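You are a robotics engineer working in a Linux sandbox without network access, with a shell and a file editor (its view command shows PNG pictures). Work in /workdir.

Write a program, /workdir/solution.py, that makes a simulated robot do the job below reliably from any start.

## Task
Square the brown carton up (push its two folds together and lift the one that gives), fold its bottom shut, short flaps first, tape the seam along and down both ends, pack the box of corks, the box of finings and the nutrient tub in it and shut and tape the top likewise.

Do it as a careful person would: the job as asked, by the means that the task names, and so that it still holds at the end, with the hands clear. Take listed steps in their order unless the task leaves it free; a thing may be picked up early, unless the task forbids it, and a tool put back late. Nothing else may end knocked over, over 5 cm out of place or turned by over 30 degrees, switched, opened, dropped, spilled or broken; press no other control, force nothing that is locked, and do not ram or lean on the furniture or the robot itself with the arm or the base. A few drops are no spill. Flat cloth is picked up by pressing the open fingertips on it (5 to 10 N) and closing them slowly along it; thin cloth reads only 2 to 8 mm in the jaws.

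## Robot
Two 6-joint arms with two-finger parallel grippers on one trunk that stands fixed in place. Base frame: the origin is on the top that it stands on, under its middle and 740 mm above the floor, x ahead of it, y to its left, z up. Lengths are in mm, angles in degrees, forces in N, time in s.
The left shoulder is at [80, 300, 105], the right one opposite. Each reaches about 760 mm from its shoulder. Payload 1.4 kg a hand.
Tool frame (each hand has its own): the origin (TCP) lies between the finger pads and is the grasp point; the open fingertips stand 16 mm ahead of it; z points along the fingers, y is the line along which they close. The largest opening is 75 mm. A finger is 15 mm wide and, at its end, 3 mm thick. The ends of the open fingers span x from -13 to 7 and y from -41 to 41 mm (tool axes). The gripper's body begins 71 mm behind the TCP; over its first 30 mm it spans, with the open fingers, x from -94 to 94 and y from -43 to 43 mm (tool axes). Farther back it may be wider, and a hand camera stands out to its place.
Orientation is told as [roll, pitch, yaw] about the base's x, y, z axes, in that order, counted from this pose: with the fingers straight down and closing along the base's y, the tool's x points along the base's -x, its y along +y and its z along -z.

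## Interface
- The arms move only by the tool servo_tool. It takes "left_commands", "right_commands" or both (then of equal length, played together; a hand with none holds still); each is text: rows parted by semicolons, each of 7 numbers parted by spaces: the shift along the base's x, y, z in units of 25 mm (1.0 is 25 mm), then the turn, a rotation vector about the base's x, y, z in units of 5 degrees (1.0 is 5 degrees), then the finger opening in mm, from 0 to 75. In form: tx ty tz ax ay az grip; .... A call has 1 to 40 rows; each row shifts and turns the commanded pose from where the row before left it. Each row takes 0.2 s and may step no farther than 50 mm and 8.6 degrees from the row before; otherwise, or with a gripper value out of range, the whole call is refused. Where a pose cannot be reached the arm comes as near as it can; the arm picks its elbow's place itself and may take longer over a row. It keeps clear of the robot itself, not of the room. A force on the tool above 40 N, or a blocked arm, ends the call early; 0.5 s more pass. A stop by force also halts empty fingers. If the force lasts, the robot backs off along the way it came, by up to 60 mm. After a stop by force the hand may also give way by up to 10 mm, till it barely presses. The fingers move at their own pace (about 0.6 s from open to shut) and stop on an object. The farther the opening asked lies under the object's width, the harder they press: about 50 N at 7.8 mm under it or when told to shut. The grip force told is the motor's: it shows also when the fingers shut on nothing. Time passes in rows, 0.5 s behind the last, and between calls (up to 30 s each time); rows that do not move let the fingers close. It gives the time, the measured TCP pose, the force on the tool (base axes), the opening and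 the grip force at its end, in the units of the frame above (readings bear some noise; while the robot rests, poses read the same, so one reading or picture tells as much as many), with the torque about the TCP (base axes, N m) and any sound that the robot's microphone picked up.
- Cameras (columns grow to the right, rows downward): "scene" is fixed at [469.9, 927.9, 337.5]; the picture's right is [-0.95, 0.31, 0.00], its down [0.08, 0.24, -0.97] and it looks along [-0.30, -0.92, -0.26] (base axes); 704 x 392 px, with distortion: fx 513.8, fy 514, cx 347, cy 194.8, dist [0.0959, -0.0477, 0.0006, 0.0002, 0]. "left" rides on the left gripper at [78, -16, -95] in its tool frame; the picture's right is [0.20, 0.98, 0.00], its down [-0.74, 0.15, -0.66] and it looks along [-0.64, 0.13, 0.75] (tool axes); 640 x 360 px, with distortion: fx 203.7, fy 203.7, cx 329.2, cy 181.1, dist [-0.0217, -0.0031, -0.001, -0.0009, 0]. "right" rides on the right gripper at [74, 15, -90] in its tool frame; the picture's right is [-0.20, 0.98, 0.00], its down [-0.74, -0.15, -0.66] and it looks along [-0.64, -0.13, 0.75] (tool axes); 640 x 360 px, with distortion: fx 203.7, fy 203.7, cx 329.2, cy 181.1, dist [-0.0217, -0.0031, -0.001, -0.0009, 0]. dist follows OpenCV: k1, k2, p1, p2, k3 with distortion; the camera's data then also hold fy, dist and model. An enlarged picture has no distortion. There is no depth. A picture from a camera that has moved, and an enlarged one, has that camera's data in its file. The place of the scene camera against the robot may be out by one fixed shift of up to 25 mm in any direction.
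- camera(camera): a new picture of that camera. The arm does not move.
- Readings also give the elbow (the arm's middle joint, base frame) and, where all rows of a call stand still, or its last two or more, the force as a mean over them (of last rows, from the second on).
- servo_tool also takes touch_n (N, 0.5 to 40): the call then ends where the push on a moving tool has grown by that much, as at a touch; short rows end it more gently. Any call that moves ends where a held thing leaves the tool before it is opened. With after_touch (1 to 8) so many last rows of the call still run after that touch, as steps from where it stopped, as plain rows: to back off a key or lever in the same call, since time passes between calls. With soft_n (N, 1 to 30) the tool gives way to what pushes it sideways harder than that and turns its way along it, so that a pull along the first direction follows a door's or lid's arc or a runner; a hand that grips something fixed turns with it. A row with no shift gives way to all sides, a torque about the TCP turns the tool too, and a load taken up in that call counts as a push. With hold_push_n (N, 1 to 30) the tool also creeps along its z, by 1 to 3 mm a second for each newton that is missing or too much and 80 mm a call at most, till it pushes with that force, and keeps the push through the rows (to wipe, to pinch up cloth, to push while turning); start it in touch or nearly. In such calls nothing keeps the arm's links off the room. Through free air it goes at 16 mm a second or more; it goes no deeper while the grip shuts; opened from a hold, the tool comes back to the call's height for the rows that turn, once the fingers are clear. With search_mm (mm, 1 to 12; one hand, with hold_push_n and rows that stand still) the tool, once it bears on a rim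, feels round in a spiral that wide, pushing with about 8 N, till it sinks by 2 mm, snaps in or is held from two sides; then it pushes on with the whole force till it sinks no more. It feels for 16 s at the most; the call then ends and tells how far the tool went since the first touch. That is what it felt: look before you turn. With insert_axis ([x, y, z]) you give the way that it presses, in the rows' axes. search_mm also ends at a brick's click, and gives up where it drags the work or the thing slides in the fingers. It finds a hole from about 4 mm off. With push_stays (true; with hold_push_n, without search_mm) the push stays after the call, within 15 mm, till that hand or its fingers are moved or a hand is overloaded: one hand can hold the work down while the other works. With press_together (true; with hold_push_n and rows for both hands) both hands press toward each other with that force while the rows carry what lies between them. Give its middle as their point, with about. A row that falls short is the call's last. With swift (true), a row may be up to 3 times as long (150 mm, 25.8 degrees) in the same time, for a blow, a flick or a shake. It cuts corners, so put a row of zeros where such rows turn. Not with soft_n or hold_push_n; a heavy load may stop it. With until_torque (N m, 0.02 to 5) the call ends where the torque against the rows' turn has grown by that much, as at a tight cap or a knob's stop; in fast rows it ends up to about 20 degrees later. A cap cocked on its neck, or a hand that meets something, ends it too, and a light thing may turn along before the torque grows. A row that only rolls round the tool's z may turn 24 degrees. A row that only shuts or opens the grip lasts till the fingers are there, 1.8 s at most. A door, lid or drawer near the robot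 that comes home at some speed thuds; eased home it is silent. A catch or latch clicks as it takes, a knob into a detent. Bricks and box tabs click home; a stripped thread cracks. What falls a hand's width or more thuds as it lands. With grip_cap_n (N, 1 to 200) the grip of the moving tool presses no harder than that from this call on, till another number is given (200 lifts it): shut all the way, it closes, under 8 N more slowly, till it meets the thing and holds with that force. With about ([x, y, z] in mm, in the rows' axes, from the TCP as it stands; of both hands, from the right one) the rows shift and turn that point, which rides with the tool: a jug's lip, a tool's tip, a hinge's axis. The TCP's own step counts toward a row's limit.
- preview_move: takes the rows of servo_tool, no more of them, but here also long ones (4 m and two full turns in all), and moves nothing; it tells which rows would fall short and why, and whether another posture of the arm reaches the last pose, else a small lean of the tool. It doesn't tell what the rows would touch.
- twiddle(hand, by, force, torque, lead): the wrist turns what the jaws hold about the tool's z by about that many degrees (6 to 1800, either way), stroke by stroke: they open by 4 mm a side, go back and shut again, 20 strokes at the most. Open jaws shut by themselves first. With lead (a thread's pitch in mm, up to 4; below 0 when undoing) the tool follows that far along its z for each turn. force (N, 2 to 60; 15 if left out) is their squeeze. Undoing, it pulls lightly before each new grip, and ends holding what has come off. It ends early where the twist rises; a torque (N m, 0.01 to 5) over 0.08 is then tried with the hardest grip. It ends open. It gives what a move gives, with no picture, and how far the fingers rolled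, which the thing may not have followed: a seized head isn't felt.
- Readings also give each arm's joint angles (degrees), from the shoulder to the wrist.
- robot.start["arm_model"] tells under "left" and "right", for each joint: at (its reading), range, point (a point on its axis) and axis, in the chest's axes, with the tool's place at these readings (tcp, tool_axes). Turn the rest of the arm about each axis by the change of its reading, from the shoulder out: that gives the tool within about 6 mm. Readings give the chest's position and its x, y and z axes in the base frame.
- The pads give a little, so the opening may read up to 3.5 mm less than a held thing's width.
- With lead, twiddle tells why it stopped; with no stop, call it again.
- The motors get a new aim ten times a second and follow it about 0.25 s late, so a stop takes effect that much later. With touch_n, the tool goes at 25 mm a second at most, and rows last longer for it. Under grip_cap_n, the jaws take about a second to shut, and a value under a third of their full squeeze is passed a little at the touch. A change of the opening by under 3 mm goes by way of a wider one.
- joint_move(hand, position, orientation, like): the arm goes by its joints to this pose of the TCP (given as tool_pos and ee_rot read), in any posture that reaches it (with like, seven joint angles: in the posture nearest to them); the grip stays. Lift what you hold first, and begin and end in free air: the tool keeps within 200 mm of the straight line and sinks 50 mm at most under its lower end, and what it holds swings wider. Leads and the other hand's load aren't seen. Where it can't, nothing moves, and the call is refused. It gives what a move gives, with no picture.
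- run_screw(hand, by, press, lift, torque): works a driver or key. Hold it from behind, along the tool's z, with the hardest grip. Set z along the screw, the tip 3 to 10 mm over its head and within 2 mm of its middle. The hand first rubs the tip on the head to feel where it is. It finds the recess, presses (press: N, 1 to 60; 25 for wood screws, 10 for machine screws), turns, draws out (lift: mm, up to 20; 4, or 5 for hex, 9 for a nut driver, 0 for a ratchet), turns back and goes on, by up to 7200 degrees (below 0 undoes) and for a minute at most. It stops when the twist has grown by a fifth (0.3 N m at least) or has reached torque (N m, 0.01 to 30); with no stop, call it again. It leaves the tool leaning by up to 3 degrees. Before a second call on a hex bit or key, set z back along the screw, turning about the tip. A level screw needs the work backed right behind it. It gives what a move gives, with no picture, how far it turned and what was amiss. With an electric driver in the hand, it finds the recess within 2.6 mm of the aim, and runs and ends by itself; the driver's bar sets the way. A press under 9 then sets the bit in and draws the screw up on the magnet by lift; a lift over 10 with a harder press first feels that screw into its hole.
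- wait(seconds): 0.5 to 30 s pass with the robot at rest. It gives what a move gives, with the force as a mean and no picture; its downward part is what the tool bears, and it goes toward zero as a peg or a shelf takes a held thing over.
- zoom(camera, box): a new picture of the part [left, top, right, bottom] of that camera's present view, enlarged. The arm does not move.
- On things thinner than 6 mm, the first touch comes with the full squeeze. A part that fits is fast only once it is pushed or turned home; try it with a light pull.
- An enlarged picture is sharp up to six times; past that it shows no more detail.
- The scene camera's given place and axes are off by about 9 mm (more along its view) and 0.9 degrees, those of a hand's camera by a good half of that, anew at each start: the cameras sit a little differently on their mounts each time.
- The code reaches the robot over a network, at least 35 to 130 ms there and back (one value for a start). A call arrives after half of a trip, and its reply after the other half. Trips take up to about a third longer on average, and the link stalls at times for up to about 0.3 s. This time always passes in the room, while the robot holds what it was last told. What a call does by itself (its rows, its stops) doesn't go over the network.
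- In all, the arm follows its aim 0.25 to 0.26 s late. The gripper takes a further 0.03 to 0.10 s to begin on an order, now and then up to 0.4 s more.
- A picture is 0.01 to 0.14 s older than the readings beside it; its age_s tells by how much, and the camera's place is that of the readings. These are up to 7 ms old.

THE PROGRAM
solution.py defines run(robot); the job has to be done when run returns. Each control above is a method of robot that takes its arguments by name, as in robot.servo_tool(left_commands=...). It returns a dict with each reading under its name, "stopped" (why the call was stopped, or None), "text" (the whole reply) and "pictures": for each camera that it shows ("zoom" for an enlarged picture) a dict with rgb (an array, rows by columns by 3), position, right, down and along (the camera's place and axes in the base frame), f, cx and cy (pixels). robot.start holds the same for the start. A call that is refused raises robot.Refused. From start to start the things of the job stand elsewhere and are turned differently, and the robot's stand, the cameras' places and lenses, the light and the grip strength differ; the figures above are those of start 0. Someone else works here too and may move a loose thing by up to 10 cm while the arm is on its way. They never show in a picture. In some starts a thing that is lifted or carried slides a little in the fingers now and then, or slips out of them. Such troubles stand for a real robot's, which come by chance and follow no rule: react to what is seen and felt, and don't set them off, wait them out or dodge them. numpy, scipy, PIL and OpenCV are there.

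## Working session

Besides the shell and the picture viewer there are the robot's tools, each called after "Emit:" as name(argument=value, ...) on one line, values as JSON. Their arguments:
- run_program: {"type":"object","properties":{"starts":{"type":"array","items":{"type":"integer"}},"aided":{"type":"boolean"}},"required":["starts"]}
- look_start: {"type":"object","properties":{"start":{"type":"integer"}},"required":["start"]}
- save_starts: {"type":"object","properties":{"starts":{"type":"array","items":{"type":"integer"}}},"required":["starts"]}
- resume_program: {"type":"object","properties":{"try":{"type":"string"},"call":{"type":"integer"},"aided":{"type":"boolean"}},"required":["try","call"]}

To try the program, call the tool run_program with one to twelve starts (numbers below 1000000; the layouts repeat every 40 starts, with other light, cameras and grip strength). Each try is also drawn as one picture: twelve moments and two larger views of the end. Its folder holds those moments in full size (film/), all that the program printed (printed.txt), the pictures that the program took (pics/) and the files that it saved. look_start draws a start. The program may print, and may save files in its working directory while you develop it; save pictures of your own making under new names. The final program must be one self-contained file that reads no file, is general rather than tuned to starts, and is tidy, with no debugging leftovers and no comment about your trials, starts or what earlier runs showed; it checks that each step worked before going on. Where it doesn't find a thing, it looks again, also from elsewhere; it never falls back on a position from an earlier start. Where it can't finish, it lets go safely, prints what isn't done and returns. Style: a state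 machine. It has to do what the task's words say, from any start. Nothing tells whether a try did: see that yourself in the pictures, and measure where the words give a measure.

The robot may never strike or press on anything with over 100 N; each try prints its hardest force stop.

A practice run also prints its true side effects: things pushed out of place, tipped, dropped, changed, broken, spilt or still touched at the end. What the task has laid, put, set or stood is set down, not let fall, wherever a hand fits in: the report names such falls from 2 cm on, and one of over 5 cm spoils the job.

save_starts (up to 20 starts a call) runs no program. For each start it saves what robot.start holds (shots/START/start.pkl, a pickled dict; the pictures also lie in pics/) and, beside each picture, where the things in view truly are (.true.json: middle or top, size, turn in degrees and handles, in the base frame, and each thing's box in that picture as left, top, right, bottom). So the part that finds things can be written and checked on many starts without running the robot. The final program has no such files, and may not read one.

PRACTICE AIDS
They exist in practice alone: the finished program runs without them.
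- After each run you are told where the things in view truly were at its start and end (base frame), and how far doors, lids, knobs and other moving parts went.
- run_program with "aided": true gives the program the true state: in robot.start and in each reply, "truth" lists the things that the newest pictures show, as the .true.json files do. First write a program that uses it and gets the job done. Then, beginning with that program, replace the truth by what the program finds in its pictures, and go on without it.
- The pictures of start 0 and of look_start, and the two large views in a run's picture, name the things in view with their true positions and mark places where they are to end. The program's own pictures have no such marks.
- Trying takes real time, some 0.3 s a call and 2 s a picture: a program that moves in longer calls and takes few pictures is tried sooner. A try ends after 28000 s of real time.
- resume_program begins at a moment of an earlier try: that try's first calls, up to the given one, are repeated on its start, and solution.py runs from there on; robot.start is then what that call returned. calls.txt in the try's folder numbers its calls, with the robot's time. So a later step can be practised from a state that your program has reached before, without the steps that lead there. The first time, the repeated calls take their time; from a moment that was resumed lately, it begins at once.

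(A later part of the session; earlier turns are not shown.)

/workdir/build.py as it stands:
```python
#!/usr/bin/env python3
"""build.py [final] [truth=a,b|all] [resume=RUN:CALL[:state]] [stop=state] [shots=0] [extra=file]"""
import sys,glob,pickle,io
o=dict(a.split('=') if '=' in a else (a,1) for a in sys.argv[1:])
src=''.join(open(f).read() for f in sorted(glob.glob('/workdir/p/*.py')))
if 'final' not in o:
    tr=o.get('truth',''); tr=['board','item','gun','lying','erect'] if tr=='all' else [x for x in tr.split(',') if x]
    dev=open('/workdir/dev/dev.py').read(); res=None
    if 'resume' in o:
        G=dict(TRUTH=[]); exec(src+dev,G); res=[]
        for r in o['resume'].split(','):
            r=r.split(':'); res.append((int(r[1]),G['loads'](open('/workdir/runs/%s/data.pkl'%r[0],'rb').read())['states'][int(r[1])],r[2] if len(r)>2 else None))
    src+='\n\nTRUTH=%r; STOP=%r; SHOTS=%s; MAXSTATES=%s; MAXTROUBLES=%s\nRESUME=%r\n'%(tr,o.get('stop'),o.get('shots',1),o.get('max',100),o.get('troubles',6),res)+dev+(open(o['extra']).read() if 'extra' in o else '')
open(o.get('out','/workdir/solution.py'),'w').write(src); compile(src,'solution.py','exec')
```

```bash
cd /workdir && ./build.py && wc -l solution.py p/* && ls
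```

```text
  2233 solution.py
   135 p/1_geometry.py
   419 p/2_arms.py
   205 p/3_cameras.py
   394 p/4_sight.py
   918 p/5_job.py
  4304 total
__pycache__
build.py
cal.json
cal1.py
cal2.py
cal3.py
dev
dry.py
ed.py
ends.py
ev1.py
ev2.py
info.pkl
kin.py
last.sh
lg.py
lib.py
m11.pkl
m2.pkl
m3.pkl
mk.sh
mont.py
moves.py
ortho.py
p
pics
runs
shots
snd.py
solution.py
src
start0
stays.py
stays2.py
t.py
t2.py
tips.py
tl.sh
tr.py
x11.pkl
x2.pkl
x3.pkl
```

Emit:
run_program(starts=[3020,3021,3022,3023,3024,3027,3028,3030], aided=true)

```text
start 3020: the program ran to its end; ended at 1217 s after 628 calls; force stops 0; side effects: none; picture: runs/067_start3020/film.png
truly, at the start (base frame, mm): brown carton middle [358.0, 138.0, 14.0], turned 90.0 degrees; box of corks middle [219.0, -157.0, 37.0], turned -14.0 degrees; brown carton inside top [403.0, 138.0, 91.0], turned 90.0 degrees; box of finings middle [367.0, -122.0, 40.0], turned -139.0 degrees; nutrient tub middle [476.0, -125.0, 44.0], turned -170.0 degrees; brown carton back wall middle [357.0, 288.0, 23.0], turned to 178.0 degrees (shut 90.0, open 0.0); brown carton back bottom flap middle [446.0, 288.0, 23.0], turned to 0.0 degrees (shut 90.0, open 0.0); brown carton right wall middle [357.0, 323.0, 16.0], turned to 2.0 degrees (shut 90.0, open 0.0); brown carton right bottom flap middle [442.0, 323.0, 16.0], turned to -0.0 degrees (shut 90.0, open 0.0); packing board middle [338.0, 213.0, 6.0], turned 90.0 degrees; brown carton back top flap middle [269.0, 288.0, 23.0], turned to 0.0 degrees (shut 90.0, open 0.0); brown carton right top flap middle [272.0, 323.0, 16.0], turned to -0.0 degrees (shut 90.0, open 0.0); brown carton front bottom flap middle [447.0, 138.0, 14.0], turned to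 0.0 degrees (shut 90.0, open 0.0); brown carton left wall middle [358.0, 103.0, 20.0], turned to 2.0 degrees (shut 90.0, open 0.0); brown carton left bottom flap middle [443.0, 103.0, 20.0], turned to 0.0 degrees (shut 90.0, open 0.0); brown carton left top flap middle [273.0, 103.0, 20.0], turned to 0.0 degrees (shut 90.0, open 0.0)
truly, at the end (base frame, mm): brown carton middle [302.0, 125.0, 64.0], turned 12.0 degrees; packing board middle [337.0, 213.0, 6.0], turned 90.0 degrees; brown carton front top flap middle [310.0, 88.0, 115.0], turned to 90.2 degrees (shut 90.0, open 0.0); red tape gun middle [333.0, 527.0, 41.0], turned -175.0 degrees; brown carton right top flap middle [393.0, 65.0, 109.0], turned to 92.9 degrees (shut 90.0, open 0.0); brown carton front bottom flap middle [310.0, 88.0, 14.0], turned to 90.0 degrees (shut 90.0, open 0.0); brown carton right wall middle [430.0, 74.0, 64.0], turned to 87.8 degrees (shut 90.0, open 0.0); brown carton back top flap middle [331.0, 14.0, 115.0], turned to 90.3 degrees (shut 90.0, open 0.0); brown carton right bottom flap middle [393.0, 65.0, 17.0], turned to 89.7 degrees (shut 90.0, open 0.0); brown carton back wall middle [339.0, -24.0, 64.0], turned to 92.2 degrees (shut 90.0, open 0.0); brown carton left wall middle [211.0, 28.0, 64.0], turned to 87.8 degrees (shut 90.0, open 0.0); brown carton back bottom flap middle [331.0, 14.0, 14.0], turned to 90.0 degrees (shut 90.0, open 0.0)
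truly, parts that move: brown carton back wall turns from 90 (shut) to 0 (open) degrees: 178 at the start, 45 to 178 on the way, 92.2 at the end; brown carton back bottom flap turns from 90 (shut) to 0 (open) degrees: 0 at the start, -1.2 to 90.3 on the way, 90 at the end; brown carton right wall turns from 90 (shut) to 0 (open) degrees: 2 at the start, 2 to 135 on the way, 87.8 at the end; brown carton right bottom flap turns from 90 (shut) to 0 (open) degrees: -0 at the start, -0 to 148.4 on the way, 89.7 at the end; brown carton back top flap turns from 90 (shut) to 0 (open) degrees: 0 at the start, -0.7 to 90.3 on the way, 90.3 at the end; brown carton right top flap turns from 90 (shut) to 0 (open) degrees: -0 at the start, -0 to 154.4 on the way, 92.9 at the end; brown carton front bottom flap turns from 90 (shut) to 0 (open) degrees: 0 at the start, -0.2 to 90.4 on the way, 90 at the end; brown carton left wall turns from 90 (shut) to 0 (open) degrees: 2 at the start, 2 to 135 on the way, 87.8 at the end
The job is done.

start 3021: the program ran to its end; ended at 1803 s after 955 calls; force stops 0; side effects: none; picture: runs/067_start3021/film.png
truly, at the start (base frame, mm): brown carton middle [313.0, 109.0, 14.0], turned 96.0 degrees; box of corks middle [191.0, -104.0, 37.0], turned -84.0 degrees; brown carton inside top [358.0, 114.0, 91.0], turned 96.0 degrees; box of finings middle [382.0, -165.0, 40.0], turned 77.0 degrees; nutrient tub middle [457.0, -58.0, 44.0], turned -86.0 degrees; brown carton back bottom flap middle [387.0, 268.0, 23.0], turned to 0.0 degrees (shut 90.0, open 0.0); brown carton right bottom flap middle [379.0, 302.0, 16.0], turned to -0.0 degrees (shut 90.0, open 0.0); brown carton back wall middle [298.0,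 259.0, 23.0], turned to 178.0 degrees (shut 90.0, open 0.0); packing board middle [339.0, 186.0, 6.0], turned 89.0 degrees; brown carton front bottom flap middle [402.0, 118.0, 14.0], turned to 0.0 degrees (shut 90.0, open 0.0); brown carton back top flap middle [210.0, 250.0, 23.0], turned to 0.0 degrees (shut 90.0, open 0.0); red tape gun middle [339.0, 499.0, 41.0], turned -176.0 degrees; brown carton left bottom flap middle [401.0, 83.0, 20.0], turned to 0.0 degrees (shut 90.0, open 0.0); brown carton left wall middle [317.0, 75.0, 20.0], turned to 2.0 degrees (shut 90.0, open 0.0); brown carton front top flap middle [225.0, 101.0, 14.0], turned to 0.0 degrees (shut 90.0, open 0.0); brown carton left top flap middle [232.0, 66.0, 20.0], turned to 0.0 degrees (shut 90.0, open 0.0)
truly, at the end (base frame, mm): brown carton middle [299.0, 129.0, 64.0], turned 11.0 degrees; red tape gun middle [339.0, 500.0, 41.0], turned -176.0 degrees; brown carton front top flap middle [307.0, 92.0, 115.0], turned to 90.3 degrees (shut 90.0, open 0.0); packing board middle [339.0, 186.0, 6.0], turned 89.0 degrees; brown carton right top flap middle [389.0, 68.0, 111.0], turned to 90.3 degrees (shut 90.0, open 0.0); brown carton left top flap middle [244.0, 41.0, 111.0], turned to 90.0 degrees (shut 90.0, open 0.0); brown carton right wall middle [426.0, 77.0, 64.0], turned to 88.2 degrees (shut 90.0, open 0.0); brown carton back top flap middle [326.0, 17.0, 115.0], turned to 90.3 degrees (shut 90.0, open 0.0); brown carton right bottom flap middle [389.0, 68.0, 17.0], turned to 89.7 degrees (shut 90.0, open 0.0); brown carton back wall middle [334.0, -20.0, 64.0], turned to 91.8 degrees (shut 90.0, open 0.0); brown carton left wall middle [207.0, 32.0, 64.0], turned to 88.2 degrees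 (shut 90.0, open 0.0); brown carton back bottom flap middle [326.0, 17.0, 14.0], turned to 90.0 degrees (shut 90.0, open 0.0)
truly, parts that move: brown carton back bottom flap turns from 90 (shut) to 0 (open) degrees: 0 at the start, -0.9 to 90.4 on the way, 90 at the end; brown carton right bottom flap turns from 90 (shut) to 0 (open) degrees: -0 at the start, -0 to 144.3 on the way, 89.7 at the end; brown carton back wall turns from 90 (shut) to 0 (open) degrees: 178 at the start, 45 to 178 on the way, 91.8 at the end; brown carton front bottom flap turns from 90 (shut) to 0 (open) degrees: 0 at the start, -0.1 to 90.4 on the way, 90 at the end; brown carton back top flap turns from 90 (shut) to 0 (open) degrees: 0 at the start, -0.7 to 90.3 on the way, 90.3 at the end; brown carton left bottom flap turns from 90 (shut) to 0 (open) degrees: 0 at the start, 0 to 148.2 on the way, 89.7 at the end; brown carton left wall turns from 90 (shut) to 0 (open) degrees: 2 at the start, 2 to 135 on the way, 88.2 at the end; brown carton front top flap turns from 90 (shut) to 0 (open) degrees: 0 at the start, -0.4 to 90.4 on the way, 90.3 at the end
take_gun: the tape gun has slid toward the fingertips
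tape_seam: a move ended early (out of reach)
The top lacks tape at 11 spots.
tape_seam: a move ended early (out of reach)
The top lacks tape at 11 spots.
tape_seam: a move ended early (out of reach)
Not done: taping the top, putting the tape gun back

start 3022: the program ran to its end; ended at 1324 s after 685 calls; force stops 0; side effects: none; picture: runs/067_start3022/film.png
truly, at the start (base frame, mm): brown carton middle [350.0, 173.0, 14.0], turned 88.0 degrees; box of corks middle [242.0, -93.0, 37.0], turned 157.0 degrees; brown carton inside top [395.0, 172.0, 91.0], turned 88.0 degrees; box of finings middle [323.0, -16.0, 40.0], turned -13.0 degrees; nutrient tub middle [384.0, -88.0, 44.0], turned -88.0 degrees; brown carton back wall middle [356.0, 323.0, 23.0], turned to 178.0 degrees (shut 90.0, open 0.0); brown carton back bottom flap middle [444.0, 320.0, 23.0], turned to 0.0 degrees (shut 90.0, open 0.0); packing board middle [333.0, 249.0, 6.0], turned 88.0 degrees; brown carton back top flap middle [267.0, 326.0, 23.0], turned to 0.0 degrees (shut 90.0, open 0.0); brown carton front bottom flap middle [439.0, 170.0, 14.0], turned to 0.0 degrees (shut 90.0, open 0.0); brown carton left bottom flap middle [434.0, 135.0, 20.0], turned to 0.0 degrees (shut 90.0, open 0.0); brown carton left wall middle [349.0, 138.0, 20.0], turned to 2.0 degrees (shut 90.0, open 0.0); brown carton front top flap middle [262.0, 176.0, 14.0], turned to 0.0 degrees (shut 90.0, open 0.0); brown carton left top flap middle [264.0, 141.0, 20.0], turned to 0.0 degrees (shut 90.0, open 0.0); red tape gun middle [340.0, 562.0, 41.0], turned -177.0 degrees
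truly, at the end (base frame, mm): brown carton middle [300.0, 124.0, 64.0], turned 11.0 degrees; packing board middle [333.0, 249.0, 6.0], turned 88.0 degrees; brown carton front top flap middle [307.0, 87.0, 115.0], turned to 90.2 degrees (shut 90.0, open 0.0); brown carton right top flap middle [390.0, 62.0, 111.0], turned to 90.0 degrees (shut 90.0, open 0.0); red tape gun middle [341.0, 562.0, 41.0], turned -177.0 degrees; brown carton left top flap middle [245.0, 37.0, 111.0], turned to 90.0 degrees (shut 90.0, open 0.0); brown carton front bottom flap middle [307.0, 87.0, 14.0], turned to 90.0 degrees (shut 90.0, open 0.0); brown carton right wall middle [427.0, 71.0, 64.0], turned to 87.5 degrees (shut 90.0, open 0.0); brown carton back top flap middle [328.0, 12.0, 115.0], turned to 90.3 degrees (shut 90.0, open 0.0); brown carton back wall middle [335.0, -25.0, 64.0], turned to 92.5 degrees (shut 90.0, open 0.0); brown carton left wall middle [207.0, 28.0, 64.0], turned to 87.5 degrees (shut 90.0, open 0.0); brown carton back bottom flap middle [328.0, 12.0, 14.0], turned to 90.0 degrees (shut 90.0, open 0.0)
truly, parts that move: brown carton back wall turns from 90 (shut) to 0 (open) degrees: 178 at the start, 45 to 178 on the way, 92.5 at the end; brown carton back bottom flap turns from 90 (shut) to 0 (open) degrees: 0 at the start, -1.1 to 90.3 on the way, 90 at the end; brown carton back top flap turns from 90 (shut) to 0 (open) degrees: 0 at the start, -0.6 to 90.3 on the way, 90.3 at the end; brown carton front bottom flap turns from 90 (shut) to 0 (open) degrees: 0 at the start, 0 to 90.4 on the way, 90 at the end; brown carton left bottom flap turns from 90 (shut) to 0 (open) degrees: 0 at the start, 0 to 147.7 on the way, 89.7 at the end; brown carton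 left wall turns from 90 (shut) to 0 (open) degrees: 2 at the start, 2 to 135 on the way, 87.5 at the end; brown carton front top flap turns from 90 (shut) to 0 (open) degrees: 0 at the start, 0 to 90.4 on the way, 90.2 at the end; brown carton left top flap turns from 90 (shut) to 0 (open) degrees: 0 at the start, -1.4 to 116.1 on the way, 90 at the end
pack: the box of finings does not seem to be where it was
The job is done.

start 3023: the program ran to its end; ended at 1266 s after 643 calls; force stops 0; side effects: none; picture: runs/067_start3023/film.png
truly, at the start (base frame, mm): brown carton middle [336.0, 109.0, 14.0], turned 87.0 degrees; box of corks middle [439.0, -79.0, 37.0], turned 73.0 degrees; brown carton inside top [380.0, 107.0, 91.0], turned 87.0 degrees; box of finings middle [230.0, -95.0, 40.0], turned -54.0 degrees; nutrient tub middle [267.0, -194.0, 44.0], turned -168.0 degrees; brown carton right bottom flap middle [429.0, 290.0, 16.0], turned to -0.0 degrees (shut 90.0, open 0.0); brown carton back bottom flap middle [431.0, 254.0, 23.0], turned to 0.0 degrees (shut 90.0, open 0.0); brown carton right wall middle [344.0, 294.0, 16.0], turned to 2.0 degrees (shut 90.0, open 0.0); brown carton back wall middle [343.0, 258.0, 23.0], turned to 178.0 degrees (shut 90.0, open 0.0); packing board middle [339.0, 203.0, 6.0], turned 88.0 degrees; brown carton right top flap middle [259.0, 297.0, 16.0], turned to -0.0 degrees (shut 90.0, open 0.0); brown carton back top flap middle [254.0, 263.0, 23.0], turned to 0.0 degrees (shut 90.0, open 0.0); brown carton front bottom flap middle [424.0, 105.0, 14.0], turned to 0.0 degrees (shut 90.0, open 0.0); red tape gun middle [346.0, 516.0, 41.0], turned -177.0 degrees; brown carton left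 bottom flap middle [419.0, 70.0, 20.0], turned to 0.0 degrees (shut 90.0, open 0.0); brown carton left wall middle [334.0, 74.0, 20.0], turned to 2.0 degrees (shut 90.0, open 0.0)
truly, at the end (base frame, mm): brown carton middle [302.0, 120.0, 64.0], turned 12.0 degrees; packing board middle [339.0, 203.0, 6.0], turned 88.0 degrees; brown carton front top flap middle [309.0, 83.0, 115.0], turned to 90.2 degrees (shut 90.0, open 0.0); red tape gun middle [345.0, 515.0, 41.0], turned -176.0 degrees; brown carton right top flap middle [392.0, 60.0, 111.0], turned to 90.4 degrees (shut 90.0, open 0.0); brown carton left top flap middle [247.0, 31.0, 111.0], turned to 90.0 degrees (shut 90.0, open 0.0); brown carton front bottom flap middle [309.0, 83.0, 14.0], turned to 90.0 degrees (shut 90.0, open 0.0); brown carton right wall middle [429.0, 68.0, 64.0], turned to 88.2 degrees (shut 90.0, open 0.0); brown carton back top flap middle [330.0, 8.0, 115.0], turned to 90.3 degrees (shut 90.0, open 0.0); brown carton back wall middle [338.0, -29.0, 64.0], turned to 91.8 degrees (shut 90.0, open 0.0); brown carton right bottom flap middle [392.0, 60.0, 17.0], turned to 89.7 degrees (shut 90.0, open 0.0); brown carton left wall middle [210.0, 22.0, 64.0], turned to 88.2 degrees (shut 90.0, open 0.0); brown carton back bottom flap middle [330.0, 8.0, 14.0], turned to 90.0 degrees (shut 90.0, open 0.0)
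truly, parts that move: brown carton right bottom flap turns from 90 (shut) to 0 (open) degrees: -0 at the start, -0 to 146.9 on the way, 89.7 at the end; brown carton back bottom flap turns from 90 (shut) to 0 (open) degrees: 0 at the start, -1.4 to 90.3 on the way, 90 at the end; brown carton right wall turns from 90 (shut) to 0 (open) degrees: 2 at the start, 2 to 135 on the way, 88.2 at the end; brown carton back wall turns from 90 (shut) to 0 (open) degrees: 178 at the start, 45 to 178 on the way, 91.8 at the end; brown carton right top flap turns from 90 (shut) to 0 (open) degrees: -0 at the start, -0 to 150.6 on the way, 90.4 at the end; brown carton back top flap turns from 90 (shut) to 0 (open) degrees: 0 at the start, -0.7 to 90.3 on the way, 90.3 at the end; brown carton front bottom flap turns from 90 (shut) to 0 (open) degrees: 0 at the start, 0 to 90.4 on the way, 90 at the end; brown carton left bottom flap turns from 90 (shut) to 0 (open) degrees: 0 at the start, 0 to 147.5 on the way, 89.7 at the end
The job is done.

start 3024: the program ran to its end; ended at 1420 s after 719 calls; force stops 0; side effects: none; picture: runs/067_start3024/film.png
truly, at the start (base frame, mm): brown carton middle [356.0, 102.0, 14.0], turned 96.0 degrees; box of corks middle [162.0, -140.0, 37.0], turned -103.0 degrees; brown carton inside top [400.0, 107.0, 91.0], turned 96.0 degrees; box of finings middle [446.0, -161.0, 40.0], turned 107.0 degrees; nutrient tub middle [372.0, -136.0, 44.0], turned 10.0 degrees; brown carton back bottom flap middle [429.0, 260.0, 23.0], turned to 0.0 degrees (shut 90.0, open 0.0); brown carton back wall middle [341.0, 252.0, 23.0], turned to 178.0 degrees (shut 90.0, open 0.0); packing board middle [311.0, 189.0, 6.0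], turned 89.0 degrees; brown carton back top flap middle [253.0, 243.0, 23.0], turned to 0.0 degrees (shut 90.0, open 0.0); brown carton front bottom flap middle [444.0, 111.0, 14.0], turned to 0.0 degrees (shut 90.0, open 0.0); red tape gun middle [313.0, 502.0, 41.0], turned -176.0 degrees; brown carton left bottom flap middle [444.0, 76.0, 20.0], turned to 0.0 degrees (shut 90.0, open 0.0); brown carton left wall middle [359.0, 68.0, 20.0], turned to 2.0 degrees (shut 90.0, open 0.0); brown carton left top flap middle [275.0, 59.0, 20.0], turned to 0.0 degrees (shut 90.0, open 0.0)
truly, at the end (base frame, mm): brown carton middle [294.0, 125.0, 64.0], turned 12.0 degrees; packing board middle [311.0, 189.0, 6.0], turned 89.0 degrees; red tape gun middle [309.0, 503.0, 41.0], turned -176.0 degrees; brown carton front top flap middle [302.0, 88.0, 115.0], turned to 90.2 degrees (shut 90.0, open 0.0); brown carton right top flap middle [385.0, 65.0, 111.0], turned to 90.9 degrees (shut 90.0, open 0.0); brown carton left top flap middle [240.0, 36.0, 111.0], turned to 90.0 degrees (shut 90.0, open 0.0); brown carton front bottom flap middle [302.0, 88.0, 14.0], turned to 90.0 degrees (shut 90.0, open 0.0); brown carton right wall middle [422.0, 74.0, 64.0], turned to 87.9 degrees (shut 90.0, open 0.0); brown carton back top flap middle [323.0, 13.0, 115.0], turned to 90.3 degrees (shut 90.0, open 0.0); brown carton back wall middle [331.0, -24.0, 64.0], turned to 92.1 degrees (shut 90.0, open 0.0); brown carton left wall middle [203.0, 27.0, 64.0], turned to 87.9 degrees (shut 90.0, open 0.0); brown carton back bottom flap middle [323.0, 13.0, 14.0], turned to 90.0 degrees (shut 90.0, open 0.0)
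truly, parts that move: brown carton back bottom flap turns from 90 (shut) to 0 (open) degrees: 0 at the start, -1 to 90.3 on the way, 90 at the end; brown carton back wall turns from 90 (shut) to 0 (open) degrees: 178 at the start, 45 to 178 on the way, 92.1 at the end; brown carton back top flap turns from 90 (shut) to 0 (open) degrees: 0 at the start, -0.6 to 90.3 on the way, 90.3 at the end; brown carton front bottom flap turns from 90 (shut) to 0 (open) degrees: 0 at the start, 0 to 90.4 on the way, 90 at the end; brown carton left bottom flap turns from 90 (shut) to 0 (open) degrees: 0 at the start, 0 to 148.1 on the way, 89.7 at the end; brown carton left wall turns from 90 (shut) to 0 (open) degrees: 2 at the start, 2 to 135 on the way, 87.9 at the end; brown carton left top flap turns from 90 (shut) to 0 (open) degrees: 0 at the start, -1.4 to 116 on the way, 90 at the end; brown carton front top flap turns from 90 (shut) to 0 (open) degrees: 0 at the start, -0.2 to 90.4 on the way, 90.2 at the end
take_gun: the tape gun has slid toward the fingertips
take_gun: a move ended early (stopped in row 15 (left hand): the held thing left the tool; the commanded pose is now the measured one)
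The job is done.

start 3027: the program ran to its end; ended at 1398 s after 739 calls; force stops 0; side effects: none; picture: runs/067_start3027/film.png
truly, at the start (base frame, mm): brown carton middle [304.0, -32.0, 14.0], turned 74.0 degrees; box of corks middle [175.0, -182.0, 37.0], turned -99.0 degrees; brown carton inside top [346.0, -45.0, 91.0], turned 74.0 degrees; box of finings middle [264.0, -317.0, 40.0], turned 128.0 degrees; nutrient tub middle [433.0, -301.0, 44.0], turned 147.0 degrees; red tape gun middle [330.0, 347.0, 41.0], turned -176.0 degrees; brown carton right wall middle [356.0, 146.0, 16.0], turned to 2.0 degrees (shut 90.0, open 0.0); brown carton right top flap middle [274.0, 169.0, 16.0], turned to -0.0 degrees (shut 90.0, open 0.0); brown carton right bottom flap middle [437.0, 122.0, 16.0], turned to -0.0 degrees (shut 90.0, open 0.0); brown carton back wall middle [346.0, 112.0, 23.0], turned to 178.0 degrees (shut 90.0, open 0.0); brown carton back top flap middle [260.0, 137.0, 23.0], turned to 0.0 degrees (shut 90.0, open 0.0); brown carton back bottom flap middle [431.0, 87.0, 23.0], turned to 0.0 degrees (shut 90.0, open 0.0); brown carton left bottom flap middle [375.0, -90.0, 20.0], turned to 0.0 degrees (shut 90.0, open 0.0); brown carton front bottom flap middle [389.0, -57.0, 14.0], turned to 0.0 degrees (shut 90.0, open 0.0); brown carton left wall middle [294.0, -66.0, 20.0], turned to 2.0 degrees (shut 90.0, open 0.0); packing board middle [329.0, 35.0, 6.0], turned 89.0 degrees
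truly, at the end (base frame, mm): brown carton middle [300.0, 127.0, 64.0], turned 12.0 degrees; red tape gun middle [331.0, 348.0, 41.0], turned -175.0 degrees; brown carton front top flap middle [308.0, 89.0, 115.0], turned to 90.2 degrees (shut 90.0, open 0.0); brown carton right top flap middle [391.0, 65.0, 111.0], turned to 90.0 degrees (shut 90.0, open 0.0); brown carton left top flap middle [246.0, 38.0, 111.0], turned to 90.0 degrees (shut 90.0, open 0.0); brown carton right wall middle [428.0, 74.0, 64.0], turned to 87.9 degrees (shut 90.0, open 0.0); brown carton back top flap middle [329.0, 15.0, 115.0], turned to 90.3 degrees (shut 90.0, open 0.0); brown carton back wall middle [336.0, -23.0, 64.0], turned to 92.1 degrees (shut 90.0, open 0.0); brown carton left wall middle [209.0, 29.0, 64.0], turned to 87.9 degrees (shut 90.0, open 0.0); packing board middle [329.0, 35.0, 6.0], turned 89.0 degrees; brown carton back bottom flap middle [329.0, 15.0, 14.0], turned to 90.0 degrees (shut 90.0, open 0.0)
truly, parts that move: brown carton right wall turns from 90 (shut) to 0 (open) degrees: 2 at the start, 2 to 135 on the way, 87.9 at the end; brown carton right top flap turns from 90 (shut) to 0 (open) degrees: -0 at the start, -0 to 147.9 on the way, 90 at the end; brown carton right bottom flap turns from 90 (shut) to 0 (open) degrees: -0 at the start, -0 to 148.9 on the way, 89.7 at the end; brown carton back wall turns from 90 (shut) to 0 (open) degrees: 178 at the start, 45 to 178 on the way, 92.1 at the end; brown carton back top flap turns from 90 (shut) to 0 (open) degrees: 0 at the start, -0.6 to 90.3 on the way, 90.3 at the end; brown carton back bottom flap turns from 90 (shut) to 0 (open) degrees: 0 at the start, -1.6 to 90.3 on the way, 90 at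 the end; brown carton left bottom flap turns from 90 (shut) to 0 (open) degrees: 0 at the start, 0 to 148 on the way, 89.7 at the end; brown carton front bottom flap turns from 90 (shut) to 0 (open) degrees: 0 at the start, -0.2 to 90.4 on the way, 90 at the end
pack: the box of corks does not seem to be where it was
The job is done.

start 3028: the program ran to its end; ended at 1183 s after 619 calls; force stops 0; side effects: none; picture: runs/067_start3028/film.png
truly, at the start (base frame, mm): brown carton middle [345.0, 141.0, 14.0], turned 89.0 degrees; box of corks middle [137.0, -61.0, 33.0], turned -103.0 degrees; brown carton inside top [390.0, 140.0, 91.0], turned 89.0 degrees; box of finings middle [253.0, -18.0, 40.0], turned 164.0 degrees; nutrient tub middle [450.0, -23.0, 44.0], turned -5.0 degrees; brown carton back bottom flap middle [437.0, 289.0, 23.0], turned to 0.0 degrees (shut 90.0, open 0.0); brown carton back wall middle [348.0, 291.0, 23.0], turned to 178.0 degrees (shut 90.0, open 0.0); packing board middle [327.0, 216.0, 6.0], turned 89.0 degrees; brown carton back top flap middle [259.0, 292.0, 23.0], turned to 0.0 degrees (shut 90.0, open 0.0); brown carton front bottom flap middle [434.0, 139.0, 14.0], turned to 0.0 degrees (shut 90.0, open 0.0); brown carton left bottom flap middle [429.0, 104.0, 20.0], turned to 0.0 degrees (shut 90.0, open 0.0); brown carton left wall middle [345.0, 106.0, 20.0], turned to 2.0 degrees (shut 90.0, open 0.0); brown carton front top flap middle [256.0, 142.0, 14.0], turned to 0.0 degrees (shut 90.0, open 0.0); brown carton left top flap middle [260.0, 107.0, 20.0], turned to 0.0 degrees (shut 90.0, open 0.0); red tape gun middle [329.0, 529.0, 41.0], turned -176.0 degrees
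truly, at the end (base frame, mm): brown carton middle [302.0, 125.0, 64.0], turned 10.0 degrees; packing board middle [326.0, 216.0, 6.0], turned 89.0 degrees; brown carton front top flap middle [309.0, 88.0, 115.0], turned to 90.2 degrees (shut 90.0, open 0.0); red tape gun middle [312.0, 529.0, 41.0], turned -175.0 degrees; brown carton right top flap middle [391.0, 61.0, 111.0], turned to 90.2 degrees (shut 90.0, open 0.0); brown carton left top flap middle [246.0, 39.0, 111.0], turned to 90.0 degrees (shut 90.0, open 0.0); brown carton front bottom flap middle [309.0, 88.0, 14.0], turned to 90.0 degrees (shut 90.0, open 0.0); brown carton right wall middle [429.0, 69.0, 64.0], turned to 87.4 degrees (shut 90.0, open 0.0); brown carton back top flap middle [328.0, 13.0, 115.0], turned to 90.3 degrees (shut 90.0, open 0.0); brown carton back wall middle [335.0, -25.0, 64.0], turned to 92.6 degrees (shut 90.0, open 0.0); brown carton left wall middle [208.0, 31.0, 64.0], turned to 87.4 degrees (shut 90.0, open 0.0)
truly, parts that move: brown carton back bottom flap turns from 90 (shut) to 0 (open) degrees: 0 at the start, -1.4 to 90.3 on the way, 90 at the end; brown carton back wall turns from 90 (shut) to 0 (open) degrees: 178 at the start, 45 to 178 on the way, 92.6 at the end; brown carton back top flap turns from 90 (shut) to 0 (open) degrees: 0 at the start, -2.2 to 90.3 on the way, 90.3 at the end; brown carton front bottom flap turns from 90 (shut) to 0 (open) degrees: 0 at the start, 0 to 90.4 on the way, 90 at the end; brown carton left bottom flap turns from 90 (shut) to 0 (open) degrees: 0 at the start, 0 to 147.6 on the way, 89.7 at the end; brown carton left wall turns from 90 (shut) to 0 (open) degrees: 2 at the start, 2 to 135 on the way, 87.4 at the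 end; brown carton front top flap turns from 90 (shut) to 0 (open) degrees: 0 at the start, -0.8 to 90.4 on the way, 90.2 at the end; brown carton left top flap turns from 90 (shut) to 0 (open) degrees: 0 at the start, -1.5 to 114.7 on the way, 90 at the end
The job is done.

start 3030: the program ran to its end; ended at 1789 s after 891 calls; force stops 0; side effects: parcel back bottom is still touched; parcel front bottom is still touched; parcel gun is still touched; picture: runs/067_start3030/film.png
truly, at the start (base frame, mm): box of corks middle [180.0, -114.0, 37.0], turned -135.0 degrees; brown carton inside top [400.0, 164.0, 91.0], turned 91.0 degrees; box of finings middle [370.0, -57.0, 40.0], turned 170.0 degrees; nutrient tub middle [438.0, -131.0, 44.0], turned -148.0 degrees; brown carton back bottom flap middle [442.0, 314.0, 23.0], turned to 0.0 degrees (shut 90.0, open 0.0); brown carton back wall middle [353.0, 313.0, 23.0], turned to 178.0 degrees (shut 90.0, open 0.0); packing board middle [334.0, 237.0, 6.0], turned 91.0 degrees; brown carton back top flap middle [264.0, 311.0, 23.0], turned to 0.0 degrees (shut 90.0, open 0.0); brown carton front bottom flap middle [445.0, 165.0, 14.0], turned to 0.0 degrees (shut 90.0, open 0.0); brown carton left bottom flap middle [441.0, 129.0, 20.0], turned to 0.0 degrees (shut 90.0, open 0.0); brown carton left wall middle [357.0, 128.0, 20.0], turned to 2.0 degrees (shut 90.0, open 0.0); brown carton front top flap middle [267.0, 161.0, 14.0], turned to 0.0 degrees (shut 90.0, open 0.0); brown carton left top flap middle [272.0, 126.0, 20.0], turned to 0.0 degrees (shut 90.0, open 0.0); red tape gun middle [324.0, 550.0, 41.0], turned -174.0 degrees
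truly, at the end (base frame, mm): brown carton middle [274.0, 130.0, 138.0], turned -164.0 degrees; box of corks middle [240.0, -320.0, 25.0], turned -179.0 degrees; brown carton inside top [295.0, 57.0, 183.0], turned -164.0 degrees; box of finings middle [348.0, -319.0, 28.0], turned -180.0 degrees; brown carton left bottom flap middle [362.0, 77.0, 185.0], turned to 90.0 degrees (shut 90.0, open 0.0); brown carton back bottom flap middle [299.0, 18.0, 191.0], turned to 87.8 degrees (shut 90.0, open 0.0); red tape gun middle [128.0, 20.0, 358.0], turned 173.0 degrees; brown carton left wall middle [399.0, 86.0, 138.0], turned to 87.5 degrees (shut 90.0, open 0.0); brown carton front bottom flap middle [284.0, 94.0, 189.0], turned to 90.3 degrees (shut 90.0, open 0.0); brown carton back wall middle [310.0, -19.0, 138.0], turned to 92.5 degrees (shut 90.0, open 0.0); brown carton right bottom flap middle [221.0, 34.0, 185.0], turned to 90.1 degrees (shut 90.0, open 0.0); brown carton left top flap middle [399.0, 86.0, 54.0], turned to 0.2 degrees (shut 90.0, open 0.0); brown carton back top flap middle [309.0, -18.0, 50.0], turned to 1.8 degrees (shut 90.0, open 0.0); brown carton right wall middle [184.0, 25.0, 138.0], turned to 87.5 degrees (shut 90.0, open 0.0); packing board middle [333.0, 237.0, 6.0], turned 91.0 degrees
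truly, parts that move: brown carton back bottom flap turns from 90 (shut) to 0 (open) degrees: 0 at the start, -0.8 to 90.3 on the way, 87.8 at the end; brown carton back wall turns from 90 (shut) to 0 (open) degrees: 178 at the start, 45 to 178 on the way, 92.5 at the end; brown carton back top flap turns from 90 (shut) to 0 (open) degrees: 0 at the start, -0.2 to 1.8 on the way, 1.8 at the end; brown carton front bottom flap turns from 90 (shut) to 0 (open) degrees: 0 at the start, -0.5 to 90.3 on the way, 90.3 at the end; brown carton left bottom flap turns from 90 (shut) to 0 (open) degrees: 0 at the start, 0 to 148.1 on the way, 90 at the end; brown carton left wall turns from 90 (shut) to 0 (open) degrees: 2 at the start, 2 to 135 on the way, 87.5 at the end; brown carton front top flap turns from 90 (shut) to 0 (open) degrees: 0 at the start, -0.3 to 3.4 on the way, -0.3 at the end; brown carton left top flap turns from 90 (shut) to 0 (open) degrees: 0 at the start, 0 to 0.4 on the way, 0.2 at the end
tape_near_end: a move ended early (stopped in row 8 (left hand): the arm was blocked; the commanded pose is now the measured one)
tape_near_end: a move ended early (stopped in row 8 (left hand): the arm was blocked; the commanded pose is now the measured one)
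tape_near_end: a move ended early (stopped in row 8 (left hand): the arm was blocked; the commanded pose is now the measured one)
tape_near_end: a move ended early (stopped in row 8 (left hand): the arm was blocked; the commanded pose is now the measured one)
shift_gun: the left hand cannot reach [224. 486. 142.]
take_gun: a move ended early (stopped in row 37 (left hand): the arm was blocked; the commanded pose is now the measured one)
take_gun: a move ended early (stopped in row 37 (left hand): the arm was blocked; the commanded pose is now the measured one)
STOPPED at seek_gun
```

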